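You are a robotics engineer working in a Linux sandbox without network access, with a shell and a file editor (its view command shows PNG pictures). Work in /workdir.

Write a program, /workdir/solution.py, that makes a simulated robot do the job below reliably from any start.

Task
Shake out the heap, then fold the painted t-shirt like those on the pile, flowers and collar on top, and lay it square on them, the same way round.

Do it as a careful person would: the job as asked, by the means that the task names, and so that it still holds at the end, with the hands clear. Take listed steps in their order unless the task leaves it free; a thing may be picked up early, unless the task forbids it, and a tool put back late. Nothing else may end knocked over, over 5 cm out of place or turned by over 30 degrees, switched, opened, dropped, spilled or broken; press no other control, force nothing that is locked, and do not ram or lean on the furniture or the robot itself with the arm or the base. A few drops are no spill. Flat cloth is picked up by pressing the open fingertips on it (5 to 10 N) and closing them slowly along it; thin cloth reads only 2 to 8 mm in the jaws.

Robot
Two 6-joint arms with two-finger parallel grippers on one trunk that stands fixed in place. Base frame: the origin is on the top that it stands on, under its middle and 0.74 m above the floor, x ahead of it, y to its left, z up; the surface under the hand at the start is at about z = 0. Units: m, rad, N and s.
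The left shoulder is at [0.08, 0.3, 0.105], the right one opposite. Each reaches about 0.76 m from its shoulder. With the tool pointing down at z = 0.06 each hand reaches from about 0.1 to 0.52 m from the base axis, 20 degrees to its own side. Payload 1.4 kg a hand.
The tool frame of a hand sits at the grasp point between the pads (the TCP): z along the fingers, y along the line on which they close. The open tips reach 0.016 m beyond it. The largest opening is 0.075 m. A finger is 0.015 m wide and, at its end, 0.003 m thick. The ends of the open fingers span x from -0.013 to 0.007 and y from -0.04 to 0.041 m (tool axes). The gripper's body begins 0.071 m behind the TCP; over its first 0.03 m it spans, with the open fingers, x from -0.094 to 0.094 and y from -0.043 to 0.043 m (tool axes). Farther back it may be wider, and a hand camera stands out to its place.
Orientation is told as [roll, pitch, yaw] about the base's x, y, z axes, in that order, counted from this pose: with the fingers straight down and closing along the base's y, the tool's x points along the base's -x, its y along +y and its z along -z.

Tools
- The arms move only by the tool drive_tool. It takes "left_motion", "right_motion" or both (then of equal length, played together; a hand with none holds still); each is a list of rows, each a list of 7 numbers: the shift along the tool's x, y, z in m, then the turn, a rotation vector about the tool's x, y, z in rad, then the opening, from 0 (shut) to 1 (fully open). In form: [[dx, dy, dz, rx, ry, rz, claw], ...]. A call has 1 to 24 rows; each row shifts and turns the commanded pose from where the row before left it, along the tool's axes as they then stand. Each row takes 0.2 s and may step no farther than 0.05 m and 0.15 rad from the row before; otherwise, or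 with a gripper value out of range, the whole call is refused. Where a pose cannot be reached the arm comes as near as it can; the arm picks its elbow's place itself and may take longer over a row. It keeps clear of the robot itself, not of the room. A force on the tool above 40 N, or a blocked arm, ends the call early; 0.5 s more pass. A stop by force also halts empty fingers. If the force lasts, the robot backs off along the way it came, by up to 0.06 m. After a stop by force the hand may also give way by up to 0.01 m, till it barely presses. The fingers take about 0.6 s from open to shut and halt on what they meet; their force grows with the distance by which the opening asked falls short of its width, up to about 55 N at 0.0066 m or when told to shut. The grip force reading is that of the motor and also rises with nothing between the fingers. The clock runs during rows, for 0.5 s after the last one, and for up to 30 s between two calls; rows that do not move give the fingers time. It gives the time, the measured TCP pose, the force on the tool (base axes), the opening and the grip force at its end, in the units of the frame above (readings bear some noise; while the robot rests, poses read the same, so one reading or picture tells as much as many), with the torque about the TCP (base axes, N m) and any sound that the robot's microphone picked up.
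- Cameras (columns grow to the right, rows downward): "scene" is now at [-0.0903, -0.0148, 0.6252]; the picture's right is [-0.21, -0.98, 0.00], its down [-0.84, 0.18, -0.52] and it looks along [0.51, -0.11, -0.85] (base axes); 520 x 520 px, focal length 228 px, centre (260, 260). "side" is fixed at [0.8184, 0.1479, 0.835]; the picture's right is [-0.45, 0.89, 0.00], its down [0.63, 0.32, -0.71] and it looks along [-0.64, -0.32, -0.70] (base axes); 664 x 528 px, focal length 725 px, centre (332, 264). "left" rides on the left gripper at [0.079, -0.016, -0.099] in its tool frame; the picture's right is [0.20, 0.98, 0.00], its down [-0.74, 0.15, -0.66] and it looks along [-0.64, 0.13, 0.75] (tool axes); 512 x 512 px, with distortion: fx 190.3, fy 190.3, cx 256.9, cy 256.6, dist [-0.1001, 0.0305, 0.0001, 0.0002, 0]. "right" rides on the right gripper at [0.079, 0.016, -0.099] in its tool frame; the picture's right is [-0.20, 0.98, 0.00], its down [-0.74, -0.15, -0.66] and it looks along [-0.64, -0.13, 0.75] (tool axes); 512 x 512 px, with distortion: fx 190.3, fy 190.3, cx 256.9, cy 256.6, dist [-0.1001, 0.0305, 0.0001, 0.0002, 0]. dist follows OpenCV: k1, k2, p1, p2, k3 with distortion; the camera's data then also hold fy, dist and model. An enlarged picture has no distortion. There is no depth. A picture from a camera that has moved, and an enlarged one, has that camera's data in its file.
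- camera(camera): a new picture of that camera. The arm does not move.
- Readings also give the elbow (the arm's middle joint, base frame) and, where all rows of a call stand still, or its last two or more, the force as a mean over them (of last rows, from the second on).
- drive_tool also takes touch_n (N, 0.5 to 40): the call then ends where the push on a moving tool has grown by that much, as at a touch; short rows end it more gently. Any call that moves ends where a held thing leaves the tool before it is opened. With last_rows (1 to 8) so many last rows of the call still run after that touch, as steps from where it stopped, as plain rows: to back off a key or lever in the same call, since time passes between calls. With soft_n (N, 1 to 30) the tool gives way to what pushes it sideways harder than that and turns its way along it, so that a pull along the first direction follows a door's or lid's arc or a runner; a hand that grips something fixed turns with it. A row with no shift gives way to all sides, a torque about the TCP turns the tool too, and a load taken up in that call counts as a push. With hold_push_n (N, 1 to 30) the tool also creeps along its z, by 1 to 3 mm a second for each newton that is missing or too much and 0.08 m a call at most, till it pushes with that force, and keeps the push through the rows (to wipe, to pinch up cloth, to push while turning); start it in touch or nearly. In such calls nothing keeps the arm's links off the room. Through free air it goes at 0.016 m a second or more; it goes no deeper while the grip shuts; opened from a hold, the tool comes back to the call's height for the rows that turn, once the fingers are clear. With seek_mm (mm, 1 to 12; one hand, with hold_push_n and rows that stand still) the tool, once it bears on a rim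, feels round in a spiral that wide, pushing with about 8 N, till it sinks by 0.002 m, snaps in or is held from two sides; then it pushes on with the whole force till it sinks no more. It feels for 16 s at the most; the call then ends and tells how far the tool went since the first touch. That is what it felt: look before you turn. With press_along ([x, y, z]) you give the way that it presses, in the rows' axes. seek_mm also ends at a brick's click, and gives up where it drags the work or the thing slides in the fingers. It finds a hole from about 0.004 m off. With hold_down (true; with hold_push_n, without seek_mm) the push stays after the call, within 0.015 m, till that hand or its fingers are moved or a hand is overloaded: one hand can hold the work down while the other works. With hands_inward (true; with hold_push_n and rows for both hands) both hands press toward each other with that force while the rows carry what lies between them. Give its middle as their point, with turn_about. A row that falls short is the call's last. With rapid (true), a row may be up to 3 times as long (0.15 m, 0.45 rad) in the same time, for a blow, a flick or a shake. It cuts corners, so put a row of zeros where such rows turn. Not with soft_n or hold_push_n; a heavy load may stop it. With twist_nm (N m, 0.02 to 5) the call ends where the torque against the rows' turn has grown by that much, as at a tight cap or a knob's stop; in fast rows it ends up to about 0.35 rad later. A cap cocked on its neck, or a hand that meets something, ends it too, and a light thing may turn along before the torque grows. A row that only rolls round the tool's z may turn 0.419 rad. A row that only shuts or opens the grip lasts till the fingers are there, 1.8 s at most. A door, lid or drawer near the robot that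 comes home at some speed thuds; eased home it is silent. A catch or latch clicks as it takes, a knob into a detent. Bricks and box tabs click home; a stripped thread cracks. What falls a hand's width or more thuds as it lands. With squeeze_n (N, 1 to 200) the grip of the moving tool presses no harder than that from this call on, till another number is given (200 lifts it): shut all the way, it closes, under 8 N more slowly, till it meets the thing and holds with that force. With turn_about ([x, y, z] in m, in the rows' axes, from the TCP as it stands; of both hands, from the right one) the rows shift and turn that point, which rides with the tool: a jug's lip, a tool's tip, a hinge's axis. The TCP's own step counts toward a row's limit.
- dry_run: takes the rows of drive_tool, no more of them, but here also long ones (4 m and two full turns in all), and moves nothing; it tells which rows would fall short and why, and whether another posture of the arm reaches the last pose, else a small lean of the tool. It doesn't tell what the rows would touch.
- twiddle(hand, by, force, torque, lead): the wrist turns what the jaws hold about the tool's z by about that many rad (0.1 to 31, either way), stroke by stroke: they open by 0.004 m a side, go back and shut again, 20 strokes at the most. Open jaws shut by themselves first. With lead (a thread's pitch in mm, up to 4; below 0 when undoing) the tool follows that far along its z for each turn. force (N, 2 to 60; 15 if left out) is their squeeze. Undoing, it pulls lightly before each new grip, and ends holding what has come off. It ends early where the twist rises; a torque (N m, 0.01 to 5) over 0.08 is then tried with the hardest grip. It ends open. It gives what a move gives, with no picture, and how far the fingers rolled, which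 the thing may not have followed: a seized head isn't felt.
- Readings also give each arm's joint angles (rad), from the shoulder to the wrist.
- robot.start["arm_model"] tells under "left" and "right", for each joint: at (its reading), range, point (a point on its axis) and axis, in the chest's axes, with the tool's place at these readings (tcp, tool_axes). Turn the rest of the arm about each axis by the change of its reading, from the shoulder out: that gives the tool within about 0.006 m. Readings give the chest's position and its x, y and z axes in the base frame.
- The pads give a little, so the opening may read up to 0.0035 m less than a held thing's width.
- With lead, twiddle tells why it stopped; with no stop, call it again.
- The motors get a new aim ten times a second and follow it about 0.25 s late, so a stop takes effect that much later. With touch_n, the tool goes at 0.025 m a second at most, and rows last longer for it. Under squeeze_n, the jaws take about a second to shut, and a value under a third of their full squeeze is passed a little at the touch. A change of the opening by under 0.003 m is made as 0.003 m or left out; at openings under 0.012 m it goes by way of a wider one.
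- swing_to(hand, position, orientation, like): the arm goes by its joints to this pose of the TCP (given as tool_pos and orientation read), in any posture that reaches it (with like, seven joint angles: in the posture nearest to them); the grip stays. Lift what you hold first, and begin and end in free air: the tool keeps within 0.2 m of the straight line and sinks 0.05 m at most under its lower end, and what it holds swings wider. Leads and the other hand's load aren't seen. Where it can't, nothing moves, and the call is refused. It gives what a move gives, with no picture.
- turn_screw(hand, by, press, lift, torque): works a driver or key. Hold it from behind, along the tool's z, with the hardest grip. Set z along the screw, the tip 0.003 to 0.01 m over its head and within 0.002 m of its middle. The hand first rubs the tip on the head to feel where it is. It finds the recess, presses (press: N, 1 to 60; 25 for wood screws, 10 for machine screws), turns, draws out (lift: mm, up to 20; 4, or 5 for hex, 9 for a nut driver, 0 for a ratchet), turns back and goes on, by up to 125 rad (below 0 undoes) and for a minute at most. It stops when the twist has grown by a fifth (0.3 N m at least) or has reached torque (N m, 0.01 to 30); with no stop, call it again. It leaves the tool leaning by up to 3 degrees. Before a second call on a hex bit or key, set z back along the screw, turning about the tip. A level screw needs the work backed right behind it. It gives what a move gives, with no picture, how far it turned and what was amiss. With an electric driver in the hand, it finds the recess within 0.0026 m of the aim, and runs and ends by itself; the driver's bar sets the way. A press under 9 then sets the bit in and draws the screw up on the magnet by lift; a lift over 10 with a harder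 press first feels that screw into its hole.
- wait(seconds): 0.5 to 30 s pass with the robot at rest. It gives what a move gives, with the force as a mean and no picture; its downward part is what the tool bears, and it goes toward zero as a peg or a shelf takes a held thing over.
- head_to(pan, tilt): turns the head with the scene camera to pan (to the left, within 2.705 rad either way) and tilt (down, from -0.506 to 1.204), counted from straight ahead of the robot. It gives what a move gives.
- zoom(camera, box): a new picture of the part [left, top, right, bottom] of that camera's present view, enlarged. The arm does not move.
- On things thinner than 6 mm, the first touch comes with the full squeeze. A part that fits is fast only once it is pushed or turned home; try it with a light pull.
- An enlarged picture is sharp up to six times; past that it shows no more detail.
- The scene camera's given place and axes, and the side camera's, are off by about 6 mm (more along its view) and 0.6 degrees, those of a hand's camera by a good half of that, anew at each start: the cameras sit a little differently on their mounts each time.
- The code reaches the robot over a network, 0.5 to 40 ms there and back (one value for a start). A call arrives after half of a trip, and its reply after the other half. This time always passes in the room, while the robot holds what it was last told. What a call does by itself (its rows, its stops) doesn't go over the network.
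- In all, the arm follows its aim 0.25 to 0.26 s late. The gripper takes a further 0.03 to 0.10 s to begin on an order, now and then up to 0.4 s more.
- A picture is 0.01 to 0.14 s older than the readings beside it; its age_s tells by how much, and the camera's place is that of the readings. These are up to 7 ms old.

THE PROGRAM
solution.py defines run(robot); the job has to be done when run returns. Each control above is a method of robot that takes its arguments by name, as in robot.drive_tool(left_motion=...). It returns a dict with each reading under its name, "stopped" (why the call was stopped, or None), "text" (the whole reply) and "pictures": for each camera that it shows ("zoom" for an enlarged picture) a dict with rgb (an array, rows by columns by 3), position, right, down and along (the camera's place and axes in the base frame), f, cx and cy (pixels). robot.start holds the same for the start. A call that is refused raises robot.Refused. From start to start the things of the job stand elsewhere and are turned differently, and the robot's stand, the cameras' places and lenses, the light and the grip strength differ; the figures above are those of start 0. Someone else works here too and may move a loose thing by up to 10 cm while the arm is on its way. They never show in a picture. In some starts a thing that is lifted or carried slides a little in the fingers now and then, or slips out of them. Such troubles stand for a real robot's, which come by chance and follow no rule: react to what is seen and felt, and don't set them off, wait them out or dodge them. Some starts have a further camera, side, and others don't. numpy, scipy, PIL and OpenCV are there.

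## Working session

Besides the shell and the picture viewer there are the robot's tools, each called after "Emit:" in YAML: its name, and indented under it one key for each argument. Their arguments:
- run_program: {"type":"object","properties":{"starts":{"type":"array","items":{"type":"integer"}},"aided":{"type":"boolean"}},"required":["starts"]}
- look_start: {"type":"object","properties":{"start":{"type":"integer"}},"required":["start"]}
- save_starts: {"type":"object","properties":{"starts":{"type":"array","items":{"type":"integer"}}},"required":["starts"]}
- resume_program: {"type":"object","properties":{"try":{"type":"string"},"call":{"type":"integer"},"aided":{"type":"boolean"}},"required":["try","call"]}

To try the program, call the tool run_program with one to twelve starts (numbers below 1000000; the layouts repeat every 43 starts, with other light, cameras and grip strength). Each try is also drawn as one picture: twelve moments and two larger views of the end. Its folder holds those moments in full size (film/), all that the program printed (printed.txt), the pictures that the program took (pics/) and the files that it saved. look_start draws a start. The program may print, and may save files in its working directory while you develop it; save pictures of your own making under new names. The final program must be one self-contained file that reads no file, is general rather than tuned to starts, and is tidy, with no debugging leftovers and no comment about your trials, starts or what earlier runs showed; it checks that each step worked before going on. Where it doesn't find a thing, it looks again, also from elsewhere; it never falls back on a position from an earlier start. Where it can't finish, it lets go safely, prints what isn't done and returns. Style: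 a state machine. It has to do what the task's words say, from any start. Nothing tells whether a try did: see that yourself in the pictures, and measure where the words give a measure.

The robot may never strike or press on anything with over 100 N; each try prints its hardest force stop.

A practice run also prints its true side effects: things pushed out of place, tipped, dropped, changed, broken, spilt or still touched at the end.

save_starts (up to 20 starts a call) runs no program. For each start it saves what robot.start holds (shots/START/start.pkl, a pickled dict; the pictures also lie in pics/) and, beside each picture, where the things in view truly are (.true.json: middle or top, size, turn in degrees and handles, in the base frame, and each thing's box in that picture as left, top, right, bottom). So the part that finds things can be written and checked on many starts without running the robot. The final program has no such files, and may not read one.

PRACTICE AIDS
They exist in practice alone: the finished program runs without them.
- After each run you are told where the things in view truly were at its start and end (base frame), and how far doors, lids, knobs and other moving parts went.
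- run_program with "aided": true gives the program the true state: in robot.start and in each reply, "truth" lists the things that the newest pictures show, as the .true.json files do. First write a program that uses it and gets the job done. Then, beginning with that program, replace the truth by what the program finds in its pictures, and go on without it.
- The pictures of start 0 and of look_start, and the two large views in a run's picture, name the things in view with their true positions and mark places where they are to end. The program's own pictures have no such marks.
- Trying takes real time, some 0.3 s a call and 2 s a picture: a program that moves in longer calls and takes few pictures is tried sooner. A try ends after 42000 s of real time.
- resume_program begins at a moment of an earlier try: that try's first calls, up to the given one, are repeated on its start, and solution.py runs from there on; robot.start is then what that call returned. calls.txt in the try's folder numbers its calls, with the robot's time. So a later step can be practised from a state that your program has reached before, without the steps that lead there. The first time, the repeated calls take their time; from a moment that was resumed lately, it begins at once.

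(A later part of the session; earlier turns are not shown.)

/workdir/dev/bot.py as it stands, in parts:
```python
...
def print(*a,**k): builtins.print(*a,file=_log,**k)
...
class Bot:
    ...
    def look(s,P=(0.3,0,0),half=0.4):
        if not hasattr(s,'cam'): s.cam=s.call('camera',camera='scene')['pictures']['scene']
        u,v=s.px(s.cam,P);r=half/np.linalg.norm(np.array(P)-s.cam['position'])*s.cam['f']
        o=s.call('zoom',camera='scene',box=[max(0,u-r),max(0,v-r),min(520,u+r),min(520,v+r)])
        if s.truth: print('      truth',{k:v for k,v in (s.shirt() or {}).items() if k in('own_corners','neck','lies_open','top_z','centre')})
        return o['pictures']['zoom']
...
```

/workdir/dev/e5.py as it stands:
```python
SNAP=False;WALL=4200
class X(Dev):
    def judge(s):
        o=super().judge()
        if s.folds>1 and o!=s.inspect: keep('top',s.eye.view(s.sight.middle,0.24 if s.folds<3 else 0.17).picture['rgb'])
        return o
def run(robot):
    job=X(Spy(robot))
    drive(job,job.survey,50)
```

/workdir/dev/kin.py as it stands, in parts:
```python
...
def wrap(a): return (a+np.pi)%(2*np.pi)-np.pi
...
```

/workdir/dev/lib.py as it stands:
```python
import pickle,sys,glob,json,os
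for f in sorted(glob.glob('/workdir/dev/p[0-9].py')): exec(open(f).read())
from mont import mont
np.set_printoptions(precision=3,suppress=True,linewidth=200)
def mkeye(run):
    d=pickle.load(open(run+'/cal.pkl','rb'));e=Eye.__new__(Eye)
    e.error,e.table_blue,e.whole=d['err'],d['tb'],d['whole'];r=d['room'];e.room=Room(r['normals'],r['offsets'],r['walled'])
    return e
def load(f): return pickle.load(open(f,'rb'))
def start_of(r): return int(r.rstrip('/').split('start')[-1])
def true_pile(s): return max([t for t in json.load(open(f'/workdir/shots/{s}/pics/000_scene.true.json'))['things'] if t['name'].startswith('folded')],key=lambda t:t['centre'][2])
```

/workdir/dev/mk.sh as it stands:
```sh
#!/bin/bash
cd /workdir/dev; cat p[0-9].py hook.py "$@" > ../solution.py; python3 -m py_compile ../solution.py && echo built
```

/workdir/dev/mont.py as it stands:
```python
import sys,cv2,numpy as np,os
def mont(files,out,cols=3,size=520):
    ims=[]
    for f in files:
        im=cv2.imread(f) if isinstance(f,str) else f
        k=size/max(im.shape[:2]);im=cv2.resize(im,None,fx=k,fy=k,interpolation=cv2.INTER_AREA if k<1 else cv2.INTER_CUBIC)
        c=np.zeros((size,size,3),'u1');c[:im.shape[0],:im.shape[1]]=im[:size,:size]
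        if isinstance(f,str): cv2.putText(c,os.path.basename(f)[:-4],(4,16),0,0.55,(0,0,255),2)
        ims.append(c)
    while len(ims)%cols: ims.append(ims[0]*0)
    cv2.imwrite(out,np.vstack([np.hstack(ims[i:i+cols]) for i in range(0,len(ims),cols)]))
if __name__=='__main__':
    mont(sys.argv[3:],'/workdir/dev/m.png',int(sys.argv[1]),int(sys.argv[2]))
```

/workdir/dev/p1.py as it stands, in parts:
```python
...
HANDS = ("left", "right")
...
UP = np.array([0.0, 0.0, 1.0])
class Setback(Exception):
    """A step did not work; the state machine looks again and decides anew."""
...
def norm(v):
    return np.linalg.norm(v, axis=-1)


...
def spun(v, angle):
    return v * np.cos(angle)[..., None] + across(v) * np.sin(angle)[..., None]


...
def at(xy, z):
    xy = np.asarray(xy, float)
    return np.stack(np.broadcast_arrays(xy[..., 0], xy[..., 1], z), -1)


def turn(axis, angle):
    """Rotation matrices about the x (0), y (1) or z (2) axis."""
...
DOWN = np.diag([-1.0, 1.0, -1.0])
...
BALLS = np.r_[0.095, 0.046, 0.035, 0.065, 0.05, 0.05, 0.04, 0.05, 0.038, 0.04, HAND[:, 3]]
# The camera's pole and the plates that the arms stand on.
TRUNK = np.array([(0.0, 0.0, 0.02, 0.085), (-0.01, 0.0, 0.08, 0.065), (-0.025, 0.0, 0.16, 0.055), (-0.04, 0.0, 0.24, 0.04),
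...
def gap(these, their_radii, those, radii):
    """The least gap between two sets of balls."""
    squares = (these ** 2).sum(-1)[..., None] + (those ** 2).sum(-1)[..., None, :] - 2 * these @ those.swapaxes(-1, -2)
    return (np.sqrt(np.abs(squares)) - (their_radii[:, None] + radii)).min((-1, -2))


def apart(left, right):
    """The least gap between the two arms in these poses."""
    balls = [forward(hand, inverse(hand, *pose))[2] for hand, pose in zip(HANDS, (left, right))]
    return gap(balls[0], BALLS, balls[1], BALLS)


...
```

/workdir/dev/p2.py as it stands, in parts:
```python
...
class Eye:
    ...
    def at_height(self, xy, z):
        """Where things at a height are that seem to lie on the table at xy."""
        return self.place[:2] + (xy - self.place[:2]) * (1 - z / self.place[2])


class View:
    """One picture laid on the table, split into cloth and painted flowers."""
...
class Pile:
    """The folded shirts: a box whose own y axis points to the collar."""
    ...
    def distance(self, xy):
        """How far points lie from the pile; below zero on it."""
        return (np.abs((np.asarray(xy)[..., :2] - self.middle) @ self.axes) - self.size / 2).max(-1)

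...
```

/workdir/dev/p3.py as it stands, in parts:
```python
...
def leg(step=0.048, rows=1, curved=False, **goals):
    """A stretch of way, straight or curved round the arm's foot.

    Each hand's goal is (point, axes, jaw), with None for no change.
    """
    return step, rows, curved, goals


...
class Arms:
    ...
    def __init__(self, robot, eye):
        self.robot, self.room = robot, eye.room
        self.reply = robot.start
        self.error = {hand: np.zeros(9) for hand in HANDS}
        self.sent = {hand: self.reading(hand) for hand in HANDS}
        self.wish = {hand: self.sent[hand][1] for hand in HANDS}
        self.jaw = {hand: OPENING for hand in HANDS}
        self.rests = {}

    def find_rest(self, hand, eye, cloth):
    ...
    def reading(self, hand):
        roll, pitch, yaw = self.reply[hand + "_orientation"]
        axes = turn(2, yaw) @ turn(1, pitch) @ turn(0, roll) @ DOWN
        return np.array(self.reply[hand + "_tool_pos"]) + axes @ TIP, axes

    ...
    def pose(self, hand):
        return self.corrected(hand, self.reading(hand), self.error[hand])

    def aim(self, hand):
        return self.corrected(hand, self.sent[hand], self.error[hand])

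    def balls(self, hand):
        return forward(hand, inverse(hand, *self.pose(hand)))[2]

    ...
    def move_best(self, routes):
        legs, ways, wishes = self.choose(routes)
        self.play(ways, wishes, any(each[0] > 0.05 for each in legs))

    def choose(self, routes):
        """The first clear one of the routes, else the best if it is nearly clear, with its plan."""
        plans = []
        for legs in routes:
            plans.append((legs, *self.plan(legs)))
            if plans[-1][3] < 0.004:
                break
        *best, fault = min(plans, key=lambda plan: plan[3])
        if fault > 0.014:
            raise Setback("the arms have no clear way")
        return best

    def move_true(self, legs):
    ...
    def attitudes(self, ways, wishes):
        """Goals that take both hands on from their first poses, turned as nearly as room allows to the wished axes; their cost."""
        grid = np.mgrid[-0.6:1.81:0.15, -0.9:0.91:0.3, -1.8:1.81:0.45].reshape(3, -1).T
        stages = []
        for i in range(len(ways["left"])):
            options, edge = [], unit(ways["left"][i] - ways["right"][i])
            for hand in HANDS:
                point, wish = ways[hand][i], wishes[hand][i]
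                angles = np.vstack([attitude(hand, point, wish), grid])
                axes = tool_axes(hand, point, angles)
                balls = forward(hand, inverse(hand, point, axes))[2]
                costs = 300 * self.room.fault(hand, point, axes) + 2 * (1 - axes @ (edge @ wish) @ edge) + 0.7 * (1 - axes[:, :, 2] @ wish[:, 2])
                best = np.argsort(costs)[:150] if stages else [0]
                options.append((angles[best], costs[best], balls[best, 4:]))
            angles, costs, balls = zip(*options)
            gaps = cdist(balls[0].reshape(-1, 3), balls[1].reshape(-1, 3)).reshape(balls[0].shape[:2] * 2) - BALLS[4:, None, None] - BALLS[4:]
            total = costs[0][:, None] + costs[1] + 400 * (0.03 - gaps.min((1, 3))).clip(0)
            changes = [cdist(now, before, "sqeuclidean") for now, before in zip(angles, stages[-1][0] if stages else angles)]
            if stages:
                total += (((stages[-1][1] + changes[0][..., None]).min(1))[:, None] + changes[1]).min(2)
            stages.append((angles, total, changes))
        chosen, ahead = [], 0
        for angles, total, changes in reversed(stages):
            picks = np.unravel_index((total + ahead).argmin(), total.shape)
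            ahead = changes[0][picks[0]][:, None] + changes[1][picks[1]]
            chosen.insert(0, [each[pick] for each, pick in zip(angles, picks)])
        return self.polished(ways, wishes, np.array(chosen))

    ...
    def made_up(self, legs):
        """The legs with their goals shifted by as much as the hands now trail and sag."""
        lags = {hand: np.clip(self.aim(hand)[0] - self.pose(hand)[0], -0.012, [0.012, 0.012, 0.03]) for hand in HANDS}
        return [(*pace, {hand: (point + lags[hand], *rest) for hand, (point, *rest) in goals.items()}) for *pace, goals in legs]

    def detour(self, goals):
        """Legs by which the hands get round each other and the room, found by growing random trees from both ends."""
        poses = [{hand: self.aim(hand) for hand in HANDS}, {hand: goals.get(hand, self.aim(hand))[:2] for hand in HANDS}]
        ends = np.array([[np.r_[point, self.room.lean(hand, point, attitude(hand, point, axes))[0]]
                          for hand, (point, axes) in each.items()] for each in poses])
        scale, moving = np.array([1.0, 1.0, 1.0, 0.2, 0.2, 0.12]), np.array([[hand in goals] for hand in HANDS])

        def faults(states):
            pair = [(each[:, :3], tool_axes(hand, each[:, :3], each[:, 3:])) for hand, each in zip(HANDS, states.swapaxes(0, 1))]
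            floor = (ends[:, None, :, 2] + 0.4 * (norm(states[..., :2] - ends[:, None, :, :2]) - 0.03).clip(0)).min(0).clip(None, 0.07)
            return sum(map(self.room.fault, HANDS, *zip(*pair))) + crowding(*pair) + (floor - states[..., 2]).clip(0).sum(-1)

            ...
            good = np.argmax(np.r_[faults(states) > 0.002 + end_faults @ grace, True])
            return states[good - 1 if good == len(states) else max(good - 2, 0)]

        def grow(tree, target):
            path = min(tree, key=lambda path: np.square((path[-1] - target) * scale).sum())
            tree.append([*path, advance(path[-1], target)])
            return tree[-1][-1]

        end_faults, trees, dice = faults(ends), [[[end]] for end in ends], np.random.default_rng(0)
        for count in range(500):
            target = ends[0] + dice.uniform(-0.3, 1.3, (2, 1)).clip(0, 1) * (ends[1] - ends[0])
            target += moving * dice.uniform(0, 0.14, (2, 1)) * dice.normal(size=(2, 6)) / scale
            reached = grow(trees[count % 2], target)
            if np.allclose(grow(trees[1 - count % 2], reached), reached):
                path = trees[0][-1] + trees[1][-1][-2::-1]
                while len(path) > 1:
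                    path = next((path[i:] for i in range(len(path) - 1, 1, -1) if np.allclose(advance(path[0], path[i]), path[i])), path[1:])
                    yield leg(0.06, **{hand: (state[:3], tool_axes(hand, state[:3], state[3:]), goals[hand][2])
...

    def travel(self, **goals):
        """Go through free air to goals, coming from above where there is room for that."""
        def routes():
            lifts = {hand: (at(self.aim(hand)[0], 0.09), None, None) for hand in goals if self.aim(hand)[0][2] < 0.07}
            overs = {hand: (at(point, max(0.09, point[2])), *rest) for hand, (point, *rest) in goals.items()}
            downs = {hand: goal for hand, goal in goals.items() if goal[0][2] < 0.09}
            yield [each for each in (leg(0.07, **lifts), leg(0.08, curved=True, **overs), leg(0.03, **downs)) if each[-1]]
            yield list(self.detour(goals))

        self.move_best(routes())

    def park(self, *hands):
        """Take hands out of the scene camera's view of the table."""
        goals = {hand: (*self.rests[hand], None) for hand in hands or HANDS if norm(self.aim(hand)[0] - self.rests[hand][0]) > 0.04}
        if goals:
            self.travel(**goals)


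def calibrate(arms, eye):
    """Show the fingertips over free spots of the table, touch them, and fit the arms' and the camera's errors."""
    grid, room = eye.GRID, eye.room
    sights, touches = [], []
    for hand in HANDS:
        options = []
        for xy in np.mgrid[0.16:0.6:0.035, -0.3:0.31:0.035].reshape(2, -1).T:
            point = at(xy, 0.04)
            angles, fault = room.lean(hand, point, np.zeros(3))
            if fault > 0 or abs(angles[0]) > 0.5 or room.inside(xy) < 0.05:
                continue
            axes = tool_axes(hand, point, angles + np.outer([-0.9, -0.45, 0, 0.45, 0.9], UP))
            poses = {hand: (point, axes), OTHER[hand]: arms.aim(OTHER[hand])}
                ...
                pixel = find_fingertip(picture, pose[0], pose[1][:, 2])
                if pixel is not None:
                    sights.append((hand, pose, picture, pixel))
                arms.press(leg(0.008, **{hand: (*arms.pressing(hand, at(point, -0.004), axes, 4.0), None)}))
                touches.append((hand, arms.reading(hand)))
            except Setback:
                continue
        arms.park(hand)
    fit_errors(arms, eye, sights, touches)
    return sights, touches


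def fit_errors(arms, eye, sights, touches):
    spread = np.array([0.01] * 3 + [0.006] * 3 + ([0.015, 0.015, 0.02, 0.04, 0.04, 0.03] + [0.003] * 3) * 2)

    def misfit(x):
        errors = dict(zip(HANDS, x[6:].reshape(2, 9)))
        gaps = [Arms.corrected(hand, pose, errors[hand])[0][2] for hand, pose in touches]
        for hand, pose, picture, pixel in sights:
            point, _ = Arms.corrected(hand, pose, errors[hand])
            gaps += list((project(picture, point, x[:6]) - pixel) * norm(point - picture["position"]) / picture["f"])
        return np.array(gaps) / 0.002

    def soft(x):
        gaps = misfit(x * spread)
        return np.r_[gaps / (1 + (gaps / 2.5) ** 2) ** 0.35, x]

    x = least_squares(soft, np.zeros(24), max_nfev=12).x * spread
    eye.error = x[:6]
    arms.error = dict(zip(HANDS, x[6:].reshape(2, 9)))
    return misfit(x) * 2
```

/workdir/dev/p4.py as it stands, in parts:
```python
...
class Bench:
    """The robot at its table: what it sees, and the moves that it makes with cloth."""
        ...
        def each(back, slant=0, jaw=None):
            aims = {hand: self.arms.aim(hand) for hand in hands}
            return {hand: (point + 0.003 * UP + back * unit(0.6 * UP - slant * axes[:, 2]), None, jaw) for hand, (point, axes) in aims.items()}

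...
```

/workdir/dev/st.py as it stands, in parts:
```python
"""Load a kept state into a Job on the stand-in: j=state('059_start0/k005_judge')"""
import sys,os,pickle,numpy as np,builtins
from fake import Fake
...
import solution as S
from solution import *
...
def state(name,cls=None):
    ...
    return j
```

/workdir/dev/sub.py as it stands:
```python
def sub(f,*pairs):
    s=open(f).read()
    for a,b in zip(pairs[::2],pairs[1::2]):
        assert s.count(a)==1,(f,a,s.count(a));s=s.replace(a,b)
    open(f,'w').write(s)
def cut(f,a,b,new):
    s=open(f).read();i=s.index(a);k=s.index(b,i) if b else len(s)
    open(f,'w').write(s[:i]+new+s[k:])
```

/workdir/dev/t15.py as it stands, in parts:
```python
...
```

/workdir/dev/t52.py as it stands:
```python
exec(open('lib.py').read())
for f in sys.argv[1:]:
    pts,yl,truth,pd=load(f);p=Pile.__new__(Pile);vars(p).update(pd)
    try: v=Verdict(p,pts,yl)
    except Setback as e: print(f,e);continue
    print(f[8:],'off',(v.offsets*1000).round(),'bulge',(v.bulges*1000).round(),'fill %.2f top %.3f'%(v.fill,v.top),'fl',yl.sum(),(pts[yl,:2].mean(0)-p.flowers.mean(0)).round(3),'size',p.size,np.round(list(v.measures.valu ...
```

```bash
cd /workdir/dev; cat t51.py; cat t53.py; ls -la ../runs/08[5-8]_start*/*.pkl | awk '{print $5,$9}' | head -70; find ../runs -name '*zoom*' | head; du -sh ../runs
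```

```text
"""plan the spread in a layout and dry-run the later moves"""
from t15 import *
import sys,builtins
from types import SimpleNamespace as NS

out=builtins.print
L=[]
import t15;t15.print=lambda *a,**k:L.append(a)
ims=[]
for s in map(int,sys.argv[2:]):
    j,_=world(s)
    for h in HANDS: j.arms.sent[h]=(np.array([0.35,0.33*SIDE[h],0.16]),DOWN)
    hem={'r':'right','l':'left'}[sys.argv[1]];got=[];j.site=lambda *a:(got.append((a,Bench.site(j,*a))),got[-1][1])[1]
    w,S=j.plan_spread(hem);(ways,cloth,angles,later,trouble),(_,c)=got[0];top=-SIDE[hem];collar=top*across(heading(S.angle))
    def pin(g,*a): raise Setback('ok')
    j.pinch=pin;res=[]
    def go(f):
        L.clear()
        try: f()
        except Setback as e:
            cs=[(a[1]+.25*a[2]+300*a[3],a[3]) for a in L if a[0]=='  course'];rs=[a[1:] for a in L if a[0]=='  route']
            res.append(f"{'ok' if str(e)=='ok' else 'FAIL'} {min(cs)[0] if cs else -1:.1f}/{min(cs)[1] if cs else -1:.3f}"+(f' route#{len(rs)} {rs[-1]}' if rs else ''))
    j.collar=collar;j.box=NS(frame=Site(S.origin,bearing(collar)-np.pi/2),width=0.095,length=0.212);go(j.fold_half)
    j.collar=-collar;j.box=NS(frame=Site(S([0,-0.14*top,0])[:2],bearing(j.collar)-np.pi/2),width=0.095,length=0.12);go(j.stack)
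    out(s,S.origin,np.degrees(S.angle).round(),'cost',round(c,1),'cloth',j.unfit(S(cloth)).sum().round(1),'|',' | '.join(res),flush=True)
    g=Eye.GRID;im=np.full(g.shape+(3,),90,'u1');im[j.room.inside(g.xy)>0]=220;im[j.room.from_walls(g.xy)<0]=(60,60,160);im[j.pile.distance(g.xy)<0]=(200,120,40)
    P=lambda c:np.round(g.cell(c)[...,::-1]).astype(np.int32)
    cv2.polylines(im,[P(S(cloth[:12]))],True,(200,0,0),2)
    cv2.arrowedLine(im,tuple(P(j.pile.middle).tolist()),tuple(P(j.pile.middle+0.1*across(heading(j.pile.angle))).tolist()),(0,0,0),2)
    for h in HANDS: cv2.circle(im,tuple(P(BASE[h]).tolist()),30,(0,0,0),-1);cv2.polylines(im,[P(w[h])],False,(0,140,0),1)
    cv2.circle(im,tuple(P(np.zeros(2)).tolist()),25,(0,0,0),-1)
    cv2.putText(im,f'{s} {c:.1f}',(10,30),0,1,(255,255,255),2);cv2.imwrite(f'/tmp/site{s}.png',im)
"""lay_across sites"""
from t15 import *
import sys,builtins
out=builtins.print
for s in map(int,sys.argv[1:]):
    j,_=world(s);span=0.5;height=0.35
    for h in HANDS: j.arms.sent[h]=(np.array([0.33,0.25*SIDE[h],0.14]),DOWN)
    ways = {hand: np.linspace([height - 0.02, SIDE[hand] * span / 2, height], [0.0, SIDE[hand] * span / 2, 0.04+0.03*(hand=='left')], 4) for hand in HANDS}
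    cloth=at(np.array([(0.02,0.25),(0.02,0.08),(0.02,-0.08),(0.02,-0.25),(0.11,-0.2),(0.21,-0.14),(0.3,-0.125),(0.29,0),(0.26,0.09),(0.19,0.17),(0.11,0.22),(0.16,0.08),(0.16,-0.07)]),0)
    later={'right':np.array([[0,-0.25,0],[-0.02,-0.25,0]]),'left':np.array([[0.28,0,0]])}
    S,c=j.site(ways,cloth,np.arange(-80,81,4),later);w=S.ways(ways)
    out(s,S.origin,np.degrees(S.angle).round(),'cost %.1f'%c,'cloth',j.unfit(S(cloth)).sum().round(1),'ways',*[j.reach.cost(h,w[h]).round(1) for h in HANDS],'later',*[j.reach.cost(h,S(later[h])).round(1) for h in HANDS],'S pile',j.pile.distance(S(later['left'])).round(3),flush=True)
    g=Eye.GRID;im=np.full(g.shape+(3,),90,'u1');im[j.room.inside(g.xy)>0]=220;im[j.room.from_walls(g.xy)<0]=(60,60,160);im[j.pile.distance(g.xy)<0]=(200,120,40)
    P=lambda c:np.round(g.cell(c)[...,::-1]).astype(np.int32)
    cv2.polylines(im,[P(S(cloth[:11]))],True,(200,0,0),2)
    for h in HANDS: cv2.circle(im,tuple(P(BASE[h]).tolist()),30,(0,0,0),-1);cv2.polylines(im,[P(w[h])],False,(0,140,0),1);cv2.circle(im,tuple(P(S(later[h][0])).tolist()),6,(0,0,255),-1)
    cv2.circle(im,tuple(P(np.zeros(2)).tolist()),25,(0,0,0),-1)
    cv2.putText(im,f'{s} {c:.1f}',(10,30),0,1,(255,255,255),2);cv2.imwrite(f'/tmp/site{s}.png',im)
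814300 ../runs/085_start17/cal.pkl
818142 ../runs/085_start17/k001_judge.pkl
818181 ../runs/085_start17/k002_judge.pkl
818179 ../runs/085_start17/k004_judge.pkl
818184 ../runs/085_start17/k006_inspect.pkl
773647 ../runs/085_start17/k007_relief.pkl
814342 ../runs/086_start1/cal.pkl
818168 ../runs/086_start1/k001_judge.pkl
818205 ../runs/086_start1/k002_judge.pkl
818415 ../runs/086_start1/k004_judge.pkl
818214 ../runs/086_start1/k006_inspect.pkl
603679 ../runs/086_start1/k007_relief.pkl
814502 ../runs/087_start5/cal.pkl
818339 ../runs/087_start5/k001_judge.pkl
818372 ../runs/087_start5/k002_judge.pkl
818576 ../runs/087_start5/k004_judge.pkl
814219 ../runs/088_start11/cal.pkl
817986 ../runs/088_start11/k001_judge.pkl
818152 ../runs/088_start11/k002_shake_out.pkl
818234 ../runs/088_start11/k003_judge.pkl
818209 ../runs/088_start11/k004_shake_out.pkl
818240 ../runs/088_start11/k005_judge.pkl
818203 ../runs/088_start11/k006_shake_out.pkl
818235 ../runs/088_start11/k007_judge.pkl
818241 ../runs/088_start11/k008_judge.pkl
818250 ../runs/088_start11/k009_judge.pkl
818210 ../runs/088_start11/k010_shake_out.pkl
818247 ../runs/088_start11/k011_judge.pkl
818206 ../runs/088_start11/k012_shake_out.pkl
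818247 ../runs/088_start11/k013_judge.pkl
814165 ../runs/088_start16/cal.pkl
817920 ../runs/088_start16/k001_judge.pkl
818084 ../runs/088_start16/k002_shake_out.pkl
818174 ../runs/088_start16/k003_judge.pkl
818143 ../runs/088_start16/k004_shake_out.pkl
818178 ../runs/088_start16/k005_judge.pkl
818144 ../runs/088_start16/k006_shake_out.pkl
818174 ../runs/088_start16/k007_judge.pkl
818146 ../runs/088_start16/k008_shake_out.pkl
818171 ../runs/088_start16/k009_judge.pkl
818179 ../runs/088_start16/k010_judge.pkl
818175 ../runs/088_start16/k011_judge.pkl
818211 ../runs/088_start16/k012_judge.pkl
814341 ../runs/088_start18/cal.pkl
818094 ../runs/088_start18/k001_judge.pkl
818265 ../runs/088_start18/k002_shake_out.pkl
818352 ../runs/088_start18/k003_judge.pkl
818324 ../runs/088_start18/k004_shake_out.pkl
818353 ../runs/088_start18/k005_judge.pkl
818319 ../runs/088_start18/k006_shake_out.pkl
818358 ../runs/088_start18/k007_judge.pkl
818316 ../runs/088_start18/k008_shake_out.pkl
818351 ../runs/088_start18/k009_judge.pkl
818318 ../runs/088_start18/k010_shake_out.pkl
818353 ../runs/088_start18/k011_judge.pkl
818319 ../runs/088_start18/k012_shake_out.pkl
818350 ../runs/088_start18/k013_judge.pkl
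814165 ../runs/088_start2/cal.pkl
818200 ../runs/088_start2/k001_judge.pkl
818360 ../runs/088_start2/k002_shake_out.pkl
818448 ../runs/088_start2/k003_judge.pkl
818414 ../runs/088_start2/k004_shake_out.pkl
818452 ../runs/088_start2/k005_judge.pkl
818416 ../runs/088_start2/k006_shake_out.pkl
818451 ../runs/088_start2/k007_judge.pkl
818448 ../runs/088_start2/k008_judge.pkl
818412 ../runs/088_start2/k009_shake_out.pkl
818448 ../runs/088_start2/k010_judge.pkl
818457 ../runs/088_start2/k011_judge.pkl
818420 ../runs/088_start2/k012_shake_out.pkl
1.3G	../runs
```

```bash
cd /workdir/dev; grep -h FINAL ../runs/08[5-9]*/log.txt | cut -c1-900; python3 - <<'E'
import pickle
d=pickle.load(open('../runs/089_start14/k017_relief.pkl','rb'))
for t in d[2]: print(t)
print({k:v for k,v in d[3].items() if k!='flowers'})
E
./mk.sh e3.py e5.py; python3 t52.py ../runs/08*/k*relief.pkl
```

```text
FINAL {'name': 'painted t-shirt', 'centre': [0.506, -0.272, 0.053], 'corners': [[0.636, -0.279, 0.058], [0.51, -0.154, 0.061], [0.364, -0.298, 0.046], [0.502, -0.424, 0.05]], 'top_z': 0.088, 'own_corners': [[0.457, -0.375, 0.054], [0.406, -0.337, 0.05], [0.454, -0.242, 0.052], [0.584, -0.352, 0.038]], 'lies_open': 0.3, 'neck': [0.446, -0.339, 0.055]}
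FINAL {'name': 'painted t-shirt', 'centre': [0.557, -0.166, 0.059], 'corners': [[0.626, -0.09, 0.061], [0.5, -0.099, 0.041], [0.438, -0.277, 0.044], [0.591, -0.277, 0.044]], 'top_z': 0.129, 'own_corners': [[0.519, -0.249, 0.057], [0.515, -0.28, 0.052], [0.463, -0.2, 0.053], [0.642, -0.134, 0.058]], 'lies_open': 0.21, 'neck': [0.581, -0.126, 0.09]}
FINAL {'name': 'painted t-shirt', 'centre': [0.411, -0.135, 0.021], 'corners': [[0.602, -0.155, 0.06], [0.439, 0.09, 0.007], [0.148, -0.075, 0.016], [0.527, -0.343, 0.003]], 'top_z': 0.06, 'own_corners': [[0.409, -0.085, 0.002], [0.163, -0.074, 0.002], [0.449, 0.084, 0.011], [0.544, -0.32, 0.003]], 'lies_open': 0.64, 'neck': [0.578, -0.111, 0.043]}
FINAL {'name': 'painted t-shirt', 'centre': [0.41, -0.137, 0.02], 'corners': [[0.643, -0.076, 0.002], [0.408, 0.107, 0.012], [0.15, -0.075, 0.007], [0.543, -0.332, 0.014]], 'top_z': 0.08, 'own_corners': [[0.643, -0.076, 0.002], [0.408, 0.107, 0.012], [0.159, -0.071, 0.019], [0.558, -0.319, 0.025]], 'lies_open': 0.69, 'neck': [0.392, -0.154, 0.041]}
FINAL {'name': 'painted t-shirt', 'centre': [0.493, 0.25, 0.054], 'corners': [[0.405, 0.353, 0.052], [0.39, 0.169, 0.066], [0.628, 0.166, 0.002], [0.598, 0.329, 0.05]], 'top_z': 0.088, 'own_corners': [[0.628, 0.166, 0.002], [0.476, 0.18, 0.048], [0.452, 0.216, 0.06], [0.587, 0.222, 0.048]], 'lies_open': 0.31, 'neck': [0.477, 0.141, 0.043]}
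FINAL {'name': 'painted t-shirt', 'centre': [0.59, -0.285, 0.054], 'corners': [[0.722, -0.248, 0.054], [0.556, -0.163, 0.043], [0.452, -0.304, 0.042], [0.613, -0.43, 0.054]], 'top_z': 0.082, 'own_corners': [[0.601, -0.366, 0.05], [0.52, -0.343, 0.049], [0.51, -0.289, 0.06], [0.624, -0.364, 0.055]], 'lies_open': 0.3, 'neck': [0.534, -0.383, 0.043]}
FINAL {'name': 'painted t-shirt', 'centre': [0.558, 0.154, 0.056], 'corners': [[0.628, 0.268, 0.053], [0.447, 0.232, 0.051], [0.49, 0.025, 0.06], [0.67, 0.085, 0.056]], 'top_z': 0.086, 'own_corners': [[0.625, 0.082, 0.053], [0.561, 0.07, 0.051], [0.546, 0.109, 0.06], [0.629, 0.178, 0.068]], 'lies_open': 0.28, 'neck': [0.592, 0.049, 0.043]}
FINAL {'name': 'painted t-shirt', 'centre': [0.52, -0.243, 0.053], 'corners': [[0.651, -0.219, 0.059], [0.497, -0.121, 0.06], [0.387, -0.257, 0.033], [0.534, -0.38, 0.067]], 'top_z': 0.079, 'own_corners': [[0.52, -0.313, 0.064], [0.443, -0.307, 0.047], [0.456, -0.235, 0.053], [0.596, -0.34, 0.057]], 'lies_open': 0.28, 'neck': [0.449, -0.326, 0.044]}
FINAL {'name': 'painted t-shirt', 'centre': [0.6, 0.232, 0.056], 'corners': [[0.527, 0.326, 0.055], [0.484, 0.16, 0.039], [0.677, 0.132, 0.061], [0.697, 0.325, 0.055]], 'top_z': 0.087, 'own_corners': [[0.623, 0.152, 0.05], [0.559, 0.138, 0.048], [0.543, 0.204, 0.067], [0.686, 0.187, 0.06]], 'lies_open': 0.26, 'neck': [0.571, 0.134, 0.054]}
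{'name': 'painted t-shirt', 'centre': [0.558, 0.154, 0.056], 'corners': [[0.628, 0.268, 0.053], [0.447, 0.232, 0.051], [0.49, 0.025, 0.06], [0.67, 0.085, 0.056]], 'top_z': 0.086, 'own_corners': [[0.625, 0.082, 0.053], [0.561, 0.07, 0.051], [0.546, 0.109, 0.06], [0.629, 0.178, 0.068]], 'lies_open': 0.28, 'neck': [0.592, 0.049, 0.043]}
{'name': 'folded blue t-shirt', 'centre': [0.561, 0.135, 0.031], 'size': [0.189, 0.229, 0.021], 'yaw': -172.0, 'tilt': 0, 'foot_top_z': [0.021, 0.042]}
{'name': 'folded blue t-shirt', 'centre': [0.568, 0.13, 0.01], 'size': [0.189, 0.229, 0.021], 'yaw': -174.0, 'tilt': 0, 'foot_top_z': [0.0, 0.021]}
{'middle': array([0.5714679 , 0.14392699]), 'size': array([0.19300657, 0.23014293]), 'angle': np.float64(3.290025176643503), 'covered': np.False_}
built
080_start17/k007_relief.pkl off [ 25. -18. -30.  -2.] bulge [ 8. 12. 10. 11.] fill 0.99 top 0.093 fl 1088 [ 0.02  -0.021] size [0.194 0.226] [1.5 0.9 0.8 0.1 0.9 0.5]
081_start1/k007_relief.pkl off [ 20. -37. -45.   0.] bulge [ 8.  8. 20. 18.] fill 0.97 top 0.122 fl 25 [-0.042  0.031] size [0.194 0.224] [2.2 1.7 1.3 0.3 1.5 inf]
083_start8/k007_relief.pkl off [ 10.  -9. -30.  -1.] bulge [ 5.  5. 15. 10.] fill 1.00 top 0.090 fl 1087 [ 0.026 -0.032] size [0.201 0.222] [ 1.5  0.9  0.9 -0.   0.9  0.8]
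084_start13/k007_relief.pkl off [  9.  -2. -18. -20.] bulge [13.  5. 15.  3.] fill 1.01 top 0.085 fl 1315 [-0.002 -0.   ] size [0.197 0.224] [ 1.   1.   0.9 -0.1  0.8  0.1]
085_start17/k007_relief.pkl off [ 35. -26. -32.   9.] bulge [ 5.  8. 23.  5.] fill 0.97 top 0.085 fl 1188 [ 0.025 -0.032] size [0.194 0.226] [1.8 0.7 1.4 0.3 0.8 0.8]
086_start1/k007_relief.pkl off [-12. -42. -45.  25.] bulge [15.  7. 25. 32.] fill 0.98 top 0.120 fl 0 [nan nan] size [0.194 0.224] [2.2 2.6 2.  0.2 1.4 inf]
088_start23/k005_relief.pkl off [ 82.  45. -23. -21.] bulge [40. 38. 25. 14.] fill 1.00 top 0.062 fl 17 [ 0.012 -0.027] size [0.186 0.234] [4.1 2.7 2.5 0.  0.4 inf]
088_start23/k012_relief.pkl off [ 74.  53. -26. -10.] bulge [40. 25. 23. 22.] fill 1.01 top 0.070 fl 101 [-0.033  0.019] size [0.186 0.234] [ 3.7  2.2  2.5 -0.1  0.5  inf]
088_start9/k011_relief.pkl off [ 23. -17.  -2.  -4.] bulge [ 8.  7. 12.  3.] fill 1.00 top 0.085 fl 1299 [0.019 0.005] size [0.183 0.233] [1.2 1.  0.8 0.  0.8 0.5]
089_start0/k013_relief.pkl off [ 33. -10. -19.   5.] bulge [15.  5. 10.  3.] fill 1.02 top 0.083 fl 1249 [0.017 0.001] size [0.193 0.231] [ 1.7  0.7  0.9 -0.2  0.7  0.4]
089_start14/k017_relief.pkl off [ 26. -13.  -7.  -3.] bulge [47.  7.  8.  5.] fill 1.05 top 0.090 fl 1431 [0.009 0.001] size [0.193 0.23 ] [ 1.3  0.9  3.  -0.5  0.9  0.2]
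089_start19/k014_relief.pkl off [ 27. -16.  -0.  -6.] bulge [ 8.  7. 20.  3.] fill 1.00 top 0.083 fl 1295 [ 0.027 -0.003] size [0.191 0.232] [ 1.4  1.2  1.2 -0.   0.7  0.7]
089_start21/k019_relief.pkl off [ 37. -24. -22.  -8.] bulge [24. 14. 10. 10.] fill 1.01 top 0.085 fl 1124 [ 0.047 -0.001] size [0.193 0.231] [ 1.9  1.5  1.5 -0.1  0.8  1.2]/workdir/dev/t52.py:6: RuntimeWarning: Mean of empty slice.
  print(f[8:],'off',(v.offsets*1000).round(),'bulge',(v.bulges*1000).round(),'fill %.2f top %.3f'%(v.fill,v.top),'fl',yl.sum(),(pts[yl,:2].mean(0)-p.flowers.mean(0)).round(3),'size',p.size,np.round(list(v.measures.values()),1))
numpy/_core/_methods.py:136: RuntimeWarning: invalid value encountered in divide
  ret = um.true_divide(
```

```bash
cd /workdir/dev; cat > t57.py <<'E'
"""shirt and hands against the estimated and the true pile"""
exec(open('lib.py').read())
import re
for f in sys.argv[1:]:
    pts,yl,truth,pd=load(f)[:4];A=turn(2,pd['angle'])[:2,:2];o=lambda c:(1000*(np.array(c[:2])-pd['middle'])@A).round().astype(int).tolist()
    t=[x for x in truth if x['name'].startswith('painted t')][0];P=sorted([x for x in truth if x['name'].startswith('folded')],key=lambda x:-x['centre'][2])
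    log=open(os.path.dirname(f)+'/log.txt').read();log=log[:log.index('KEEP '+os.path.basename(f)[:-4])]
    seg=log[log.rindex('STATE stack'):log.rindex('STATE inspect')] if 'STATE stack' in log else ''
    tips=[[list(map(float,x.split())) for x in re.findall(r'\[([-\d. ]+)\]',l.split('tip')[1])] for l in seg.split('\n') if '[lag' in l]
    print(f[8:-11],'slabs',[(o(p['centre']),round(float(np.degrees(wrap(np.radians(p['yaw'])-pd['angle']))))) for p in P],'centre',o(t['centre']),'corners',[o(c) for c in t['corners']],'neck',o(t['neck']),'hands',[o(c) for c in tips[-2]] if tips else '')
E
python3 t57.py ../runs/08[0345]*/k*relief.pkl ../runs/088_start9/k*relief.pkl ../runs/089*/k*relief.pkl
cat > t58.py <<'E'
"""packet frame against the truth"""
from st import *
import glob,builtins
for f in sorted(glob.glob('../runs/0[89]*/k*_judge.pkl')):
    d=pickle.load(open(f,'rb'));jb=d.get('job',{})
    if jb.get('folds',0)<2 or not d['truth']: continue
    n=f[8:-4];S.print=lambda *a,**k:None
    j=state(n);g=Bench.look(j)
    b=(Box,Packet)[jb['folds']-2](j.eye.at_height(g.rim,0.01),jb['collar']);t=j.true
    o=lambda c:(1000*spun(np.array(c[:2])-b.frame.origin,-b.frame.angle)).round().astype(int).tolist()
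    builtins.print(jb['folds'],n[:-6],np.round([1000*b.width,1000*b.length]),'centre',o(t['centre']),'corners',sorted([o(c) for c in t['corners']],key=lambda c:(c[1]>0,c[0])),'neck',o(t['neck']),t['top_z'])
E
python3 t58.py | sort
```

```text
080_start17/k007 slabs [([8, 3], 0), ([-3, 8], -1)] centre [18, -20] corners [[-70, -114], [116, -95], [75, 106], [-96, 68]] neck [21, 73] hands [[83, -90], [-63, -91]]
083_start8/k007 slabs [([8, 7], 1), ([1, 12], -2)] centre [10, -23] corners [[-84, -111], [94, -106], [79, 110], [-75, 101]] neck [10, 59] hands [[-70, -91], [79, -85]]
084_start13/k007 slabs [([5, 6], 0), ([-2, 11], -2)] centre [7, -8] corners [[91, -95], [88, 104], [-75, 106], [-86, -99]] neck [-6, 88] hands [[-62, -91], [71, -76]]
085_start17/k007 slabs [([1, 0], 3), ([-6, 6], 0)] centre [19, -32] corners [[-73, -124], [104, -114], [94, 91], [-91, 72]] neck [9, 57] hands [[83, -95], [-63, -91]]
088_start9/k011 slabs [([3, 4], -2), ([-2, 10], -4)] centre [10, -17] corners [[118, -100], [95, 83], [-139, 37], [-76, -116]] neck [4, 93] hands [[-79, -97], [85, -79]]
089_start0/k013 slabs [([2, -10], 1), ([-3, 2], -2)] centre [16, -20] corners [[-73, -123], [112, -102], [120, 73], [-83, 88]] neck [8, 93] hands [[94, -96], [-62, -98]]
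089_start14/k017 slabs [([12, 7], -1), ([5, 13], -3)] centre [12, -12] corners [[-74, -114], [110, -106], [98, 106], [-89, 73]] neck [-6, 97] hands [[-67, -97], [81, -89]]
089_start19/k014 slabs [([-15, 7], 10), ([-9, 8], 2)] centre [20, -18] corners [[-79, -108], [104, -109], [125, 65], [-65, 91]] neck [36, 90] hands [[81, -97], [-61, -96]]
089_start21/k019 slabs [([8, 6], 0), ([3, 11], -2)] centre [24, -16] corners [[90, -115], [145, 47], [-45, 90], [-80, -101]] neck [60, 80] hands [[-58, -95], [69, -81]]
2 080_start17/k002 [ 94. 212.] centre [-6, 15] corners [[-75, -215], [87, -209], [-99, 196], [87, 200]] neck [-3, 209] 0.039
2 081_start1/k002 [ 88. 213.] centre [2, 19] corners [[-78, -210], [75, -215], [-80, 210], [86, 203]] neck [-12, 215] 0.036
2 082_start5/k002 [ 83. 212.] centre [10, 14] corners [[-69, -217], [87, -211], [-70, 208], [83, 208]] neck [3, 211] 0.037
2 083_start8/k002 [ 93. 213.] centre [-3, 14] corners [[-66, -215], [79, -203], [-67, 218], [81, 195]] neck [-11, 208] 0.034
2 084_start13/k002 [ 91. 212.] centre [-4, 12] corners [[-82, -217], [74, -215], [-85, 203], [92, 195]] neck [-4, 206] 0.03
2 085_start17/k002 [ 95. 212.] centre [-5, 14] corners [[-78, -215], [94, -210], [-89, 201], [90, 194]] neck [-4, 208] 0.038
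2 086_start1/k002 [ 86. 212.] centre [-1, 19] corners [[-77, -210], [76, -214], [-68, 210], [84, 200]] neck [-7, 211] 0.044
2 087_start5/k002 [ 89. 213.] centre [7, 15] corners [[-68, -210], [79, -216], [-78, 203], [94, 205]] neck [14, 211] 0.035
2 088_start16/k012 [ 93. 211.] centre [-2, 21] corners [[-73, -216], [80, -199], [-93, 195], [94, 204]] neck [-3, 212] 0.033
2 088_start9/k006 [ 94. 214.] centre [-10, 12] corners [[-83, -206], [68, -220], [-84, 206], [80, 195]] neck [-4, 207] 0.038
2 089_start0/k008 [ 97. 213.] centre [1, 17] corners [[-76, -214], [91, -205], [-87, 198], [100, 202]] neck [2, 210] 0.031
2 089_start12/k005 [ 92. 211.] centre [-3, 15] corners [[-73, -214], [82, -197], [-66, 215], [89, 193]] neck [-16, 206] 0.033
2 089_start14/k012 [ 94. 212.] centre [-7, 11] corners [[-85, -207], [86, -207], [-77, 206], [85, 194]] neck [-9, 206] 0.035
2 089_start18/k008 [ 93. 213.] centre [-4, 15] corners [[-77, -214], [85, -211], [-82, 203], [91, 199]] neck [-4, 209] 0.028
2 089_start19/k009 [ 93. 213.] centre [-6, 16] corners [[-86, -214], [83, -211], [-83, 208], [92, 197]] neck [-3, 212] 0.035
2 089_start2/k005 [ 94. 212.] centre [7, 10] corners [[-75, -222], [89, -212], [-55, 211], [96, 196]] neck [-1, 206] 0.033
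2 089_start21/k014 [ 96. 213.] centre [-9, 12] corners [[-76, -217], [76, -215], [-91, 195], [79, 198]] neck [-15, 207] 0.041
2 089_start23/k007 [ 94. 210.] centre [3, 15] corners [[-72, -211], [93, -207], [-79, 203], [99, 198]] neck [1, 211] 0.035
2 089_start3/k012 [ 91. 211.] centre [-6, 12] corners [[-86, -209], [89, -206], [-84, 194], [86, 200]] neck [-4, 207] 0.031
3 080_start17/k004 [ 94. 102.] centre [7, -6] corners [[-85, -93], [103, -94], [-100, 81], [62, 105]] neck [-6, 50] 0.069
3 081_start1/k004 [ 87. 102.] centre [-7, -6] corners [[-83, -101], [83, -96], [-82, 102], [71, 102]] neck [3, 5] 0.07
3 082_start5/k004 [91. 81.] centre [-21, 7] corners [[-92, -81], [73, -75], [-101, 60], [56, 87]] neck [-7, -21] 0.067
3 083_start8/k004 [ 94. 106.] centre [10, -12] corners [[-86, -91], [97, -102], [-80, 97], [75, 106]] neck [18, 79] 0.064
3 084_start13/k004 [ 92. 102.] centre [11, -7] corners [[-89, -92], [97, -94], [-67, 108], [90, 103]] neck [6, 25] 0.067
3 085_start17/k004 [ 96. 104.] centre [3, -9] corners [[-85, -101], [102, -99], [-103, 94], [73, 107]] neck [-14, 76] 0.054
3 086_start1/k004 [91. 98.] centre [-7, -7] corners [[-96, -93], [79, -96], [-78, 99], [76, 94]] neck [10, -8] 0.065
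3 087_start5/k004 [93. 87.] centre [-25, -2] corners [[-98, -85], [70, -81], [-106, 60], [46, 93]] neck [-19, -18] 0.059
3 088_start9/k008 [104. 111.] centre [15, -10] corners [[-80, -110], [118, -95], [-142, 61], [95, 85]] neck [7, 99] 0.047
3 089_start0/k010 [100. 115.] centre [1, -13] corners [[-92, -116], [98, -111], [-85, 102], [94, 85]] neck [-3, 91] 0.039
3 089_start12/k007 [85. 99.] centre [16, -13] corners [[-64, -106], [90, -96], [-75, 52], [106, 49]] neck [29, -9] 0.07
3 089_start14/k014 [ 97. 118.] centre [10, -18] corners [[-76, -113], [108, -108], [-83, 62], [94, 79]] neck [8, 50] 0.067
3 089_start18/k010 [ 95. 102.] centre [12, -6] corners [[-82, -98], [95, -100], [-96, 66], [73, 91]] neck [20, 13] 0.067
3 089_start19/k011 [ 95. 109.] centre [7, -10] corners [[-77, -107], [104, -102], [-79, 96], [90, 90]] neck [3, 91] 0.05
3 089_start21/k016 [ 89. 103.] centre [13, -6] corners [[-80, -100], [94, -101], [-76, 81], [97, 88]] neck [26, 39] 0.067
3 089_start23/k009 [98. 96.] centre [-2, -4] corners [[-90, -94], [98, -92], [-99, 76], [71, 95]] neck [-45, 56] 0.059
3 089_start3/k014 [ 92. 103.] centre [14, -6] corners [[-77, -101], [98, -96], [-92, 74], [90, 81]] neck [30, 13] 0.074
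3 089_start3/k016 [ 92. 103.] centre [14, -6] corners [[-77, -101], [98, -96], [-92, 74], [90, 81]] neck [30, 13] 0.074
3 089_start3/k018 [ 92. 103.] centre [14, -6] corners [[-77, -101], [98, -96], [-92, 74], [90, 81]] neck [30, 13] 0.074
3 089_start3/k020 [ 92. 103.] centre [14, -6] corners [[-77, -101], [98, -96], [-92, 74], [90, 81]] neck [30, 13] 0.074
```

```bash
cd /workdir/dev; python3 - <<'E'
from sub import *
sub('p1.py','''# The camera's pole''','''# The robot keeps its elbows a little farther from the other arm than from anything else.
BERTHS = BALLS + np.pad([0.006, 0.012], (3, len(BALLS) - 5))
# The camera's pole''','''    return gap(balls[0], BALLS, balls[1], BALLS)
''','''    return gap(balls[0], BERTHS, balls[1], BERTHS)
''')
sub('p3.py','''- BALLS[4:, None, None] - BALLS[4:]''','''- BERTHS[4:, None, None] - BERTHS[4:]''',
'''        self.rests = {}
''','''        self.rests, self.balks = {}, 0
        self.dice = np.random.default_rng(0)
''',
'''        """The legs with their goals shifted by as much as the hands now trail and sag."""
        lags = {hand: np.clip(self.aim(hand)[0] - self.pose(hand)[0], -0.012, [0.012, 0.012, 0.03]) for hand in HANDS}
        return [(*pace, {hand: (point + lags[hand], *rest) for hand, (point, *rest) in goals.items()}) for *pace, goals in legs]
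''','''        """The legs with their goals shifted by as much as the hands now trail together, and as each sags."""
        lags = {hand: np.clip(self.aim(hand)[0] - self.pose(hand)[0], -0.02, [0.02, 0.02, 0.03]) for hand in legs[0][-1]}
        trailing = np.mean(list(lags.values()), 0)
        return [(*pace, {hand: (point + at(trailing, lags[hand][2]), *rest) for hand, (point, *rest) in goals.items()}) for *pace, goals in legs]
''',
'''        end_faults, trees, dice = faults(ends), [[[end]] for end in ends], np.random.default_rng(0)
''','''        end_faults, trees, dice = faults(ends), [[[end]] for end in ends], self.dice
''','''                return
        raise Setback("the arms have no clear way")
''','''                return
''','''found by growing random trees from both ends."""''','''if growing random trees from both ends finds any."""''')
cut('p3.py','    def travel(','\n\ndef calibrate','''    def travel(self, **goals):
        """Go through free air to goals, from above where there is room; a way that the robot has balked at is tried last."""
        ends = [point for hand in goals for point in (goals[hand][0], self.aim(hand)[0])]
        height = 0.12 if self.room.pile and self.room.pile.distance(ends).min() < 0.02 else 0.09
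        lifts = {hand: (at(self.aim(hand)[0], height), None, None) for hand in goals if self.aim(hand)[0][2] < height - 0.02}
        overs = {hand: (at(point, max(height, point[2])), *rest) for hand, (point, *rest) in goals.items()}
        downs = {hand: goal for hand, goal in goals.items() if goal[0][2] < height}

        def route(turns):
            if not turns:
                return list(self.detour(goals))
            swings = [leg(0.08, curved=True, **{hand: overs[hand] for hand in hands if hand in overs}) for hands in turns]
            return [each for each in (leg(0.07, **lifts), *swings, leg(0.03, **downs)) if each[-1]]

        orders = [[HANDS], [HANDS[:1], HANDS[1:]], [HANDS[1:], HANDS[:1]]][:2 * len(goals) - 1] + [None]
        first, self.balks = self.balks % len(orders), self.balks + 1
        self.move_best(filter(None, map(route, orders[first:] + orders[:first])))
        self.balks = 0

    def park(self, *hands):
        """Take hands out of the scene camera's view of the table; where no way is found, the robot is left to find one."""
        goals = {hand: (*self.rests[hand], None) for hand in hands or HANDS if norm(self.aim(hand)[0] - self.rests[hand][0]) > 0.04}
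        for hand in goals if self.balks >= 3 else ():
            with suppress(self.robot.Refused):
                self.reply = self.robot.swing_to(hand=hand, position=(goals[hand][0] + 0.04 * UP).tolist(),
                                                 orientation=Rotation.from_matrix(goals[hand][1] @ DOWN).as_euler("xyz").tolist())
                self.sent[hand] = self.reading(hand)
        if goals:
            self.travel(**goals)
''')
sub('p3.py','''    fit_errors(arms, eye, sights, touches)
    return sights, touches
''','''    fit_errors(arms, eye, sights, touches)
''','''    return misfit(x) * 2
''','')
E
tail -5 p3.py; cat fake.py; cat t15.py | head -40
cat > t59.py <<'E'
"""bias of the pile estimate"""
exec(open('lib.py').read())
seen=set();R=[]
for f in sorted(glob.glob('../runs/0[789]*/k001_judge.pkl'))[::-1]:
    run=os.path.dirname(f);s=start_of(run);c=load(run+'/cal.pkl');d=load(f)
    if not c.get('v2') or d['n']>90 or (s,run[8:11]>'087') in seen: continue
    seen.add((s,run[8:11]>'087'));e=mkeye(run);p=Pile(e,View(e,d['pic']));t=true_pile(s)
    r=np.r_[(np.array(t['centre'][:2])-p.middle)@p.axes*1000,np.degrees(wrap(np.radians(t['yaw'])-p.angle)),p.size*1000];R.append(r);print(run[8:],r.round(1))
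print(np.mean(R,0),np.std(R,0))
E
python3 t59.py
```

```text
        return np.r_[gaps / (1 + (gaps / 2.5) ** 2) ** 0.35, x]

    x = least_squares(soft, np.zeros(24), max_nfev=12).x * spread
    eye.error = x[:6]
    arms.error = dict(zip(HANDS, x[6:].reshape(2, 9)))
"""A kinematic stand-in robot for catching plain programming errors before a real try."""
import pickle,sys,os,numpy as np,cv2
from scipy.spatial.transform import Rotation as Rot
class Fake:
    class Refused(Exception): pass
    def __init__(s,start,pic=None):
        s.start=pickle.load(open(f'/workdir/shots/{start}/start.pkl','rb'));s.start['truth']=__import__('json').load(open(f'/workdir/shots/{start}/pics/000_scene.true.json'))['things'];s.o=dict(s.start);s.pic=pic or s.start['pictures']['scene'];s.t=0;g=sorted(__import__('glob').glob(f'/workdir/runs/*_start{start}/k002_heap.pkl'));s.pic=pickle.load(open(g[0],'rb'))['pic'] if g else s.pic;s.cmd={}
    def head_to(s,**k): return dict(s.o)
    def wait(s,**k): return dict(s.o)
    def camera(s,**k): return dict(pictures={k['camera']:s.pic},text='')
    def zoom(s,camera,box):
        k=520/(box[2]-box[0]);p=dict(s.pic)
        p['rgb']=cv2.warpAffine(p['rgb'],np.array([[k,0,-box[0]*k],[0,k,-box[1]*k]]),(520,520));p['f']*=k;p['cx']=(p['cx']-box[0])*k;p['cy']=(p['cy']-box[1])*k
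        return dict(pictures={'zoom':p},text='')
    def drive_tool(s,**k):
        D=np.diag([-1.,1,-1]);m=3 if k.get('rapid') else 1
        for h in('left','right'):
            if h+'_motion' not in k: continue
            p=np.array(s.cmd.get(h,s.o[h+'_tool_pos']));R=Rot.from_euler('xyz',s.o[h+'_orientation']).as_matrix()@D
            assert 1<=len(k[h+'_motion'])<=24
            for r in k[h+'_motion']:
                assert np.linalg.norm(r[:3])<=0.05*m and np.linalg.norm(r[3:6])<=0.15*m,r
                p=p+R@r[:3];R=R@Rot.from_rotvec(r[3:6]).as_matrix()
            
            s.cmd[h]=p.copy();p[2]=max(p[2],0.016);s.o[h+'_tool_pos']=p.round(4).tolist();s.o[h+'_orientation']=Rot.from_matrix(R@D).as_euler('xyz').tolist();s.o[h+'_grip_width']=round(max(0.003,r[6]*0.075),4)
            n=len(k[h+'_motion'])
        s.t+=0.5+0.2*n;s.o['clock']=round(s.t,1)
        return dict(s.o)
if __name__=='__main__':
    st=int(sys.argv[1]);d=f'/tmp/fake_start{st}';os.makedirs(d,exist_ok=True);os.chdir(d)
    for f in os.listdir(d): os.remove(f)
    sys.path.insert(0,'/workdir');import solution
    solution.run(Fake(st))
exec(open('lib.py').read())
import time
class Stub: pass
def world(s):
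    st=load(f'../shots/{s}/start.pkl');r=Stub();r.start=st
    room,_=find_table(st['pictures']['scene'])
    t=true_pile(s);p=Pile.__new__(Pile);p.middle=np.array(t['centre'][:2]);p.size=np.array([0.189,0.229]);p.angle=np.radians(t['yaw'])
    b=Job.__new__(Job);b.room=room;b.grid=Eye.GRID;e=Eye.__new__(Eye);e.room=room;e.whole=st['pictures']['scene'];e.error=np.zeros(6);b.eye=e;b.arms=Arms(r,e);b.reach=Reach(room);room.pile=p;b.holding=set();b.pile=p
    return b,t
if __name__=='__main__':
  for s in range(33):
    b,t=world(s)
    o=np.argsort(bearing(b.room.normals))
    print(s,b.pile.middle,np.degrees(b.pile.angle).round(),[(int(np.degrees(bearing(b.room.normals[k]))),round(b.room.offsets[k],2),'W' if b.room.walled[k] else '') for k in o if b.room.normals[k,0]>-0.5].__repr__().replace('np.float64',''),[round(float(b.room.clearance(b.arms.balls(h))),3) for h in HANDS])
089_start4 [ -4.5   3.4   0.7 193.  228.9]
089_start3 [  3.   -1.5  -2.  179.1 234.9]
089_start23 [  5.2  -4.1  -0.5 186.7 234. ]
089_start21 [ 12.2   5.4   0.4 195.7 231. ]
089_start2 [ -1.   -1.5  -0.4 186.2 234.3]
089_start19 [  7.9   5.5   0.2 191.  231.1]
089_start18 [  8.8   5.6  -0.8 190.9 233.4]
089_start14 [ 12.    7.3  -1.  191.9 229.2]
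089_start12 [  7.9   7.    0.8 195.6 223.6]
089_start11 [ -1.6  10.7   0.7 191.1 226.2]
089_start10 [  1.5   6.2   3.2 195.2 223.4]
089_start0 [  5.3  -1.4   0.1 194.1 230.4]
088_start9 [  2.4   4.9  -2.  183.6 233.1]
088_start16 [  6.5   2.   -1.1 191.  229.1]
[  4.701   3.532  -0.119 190.351 230.2  ] [4.833 4.096 1.285 4.692 3.618]
```

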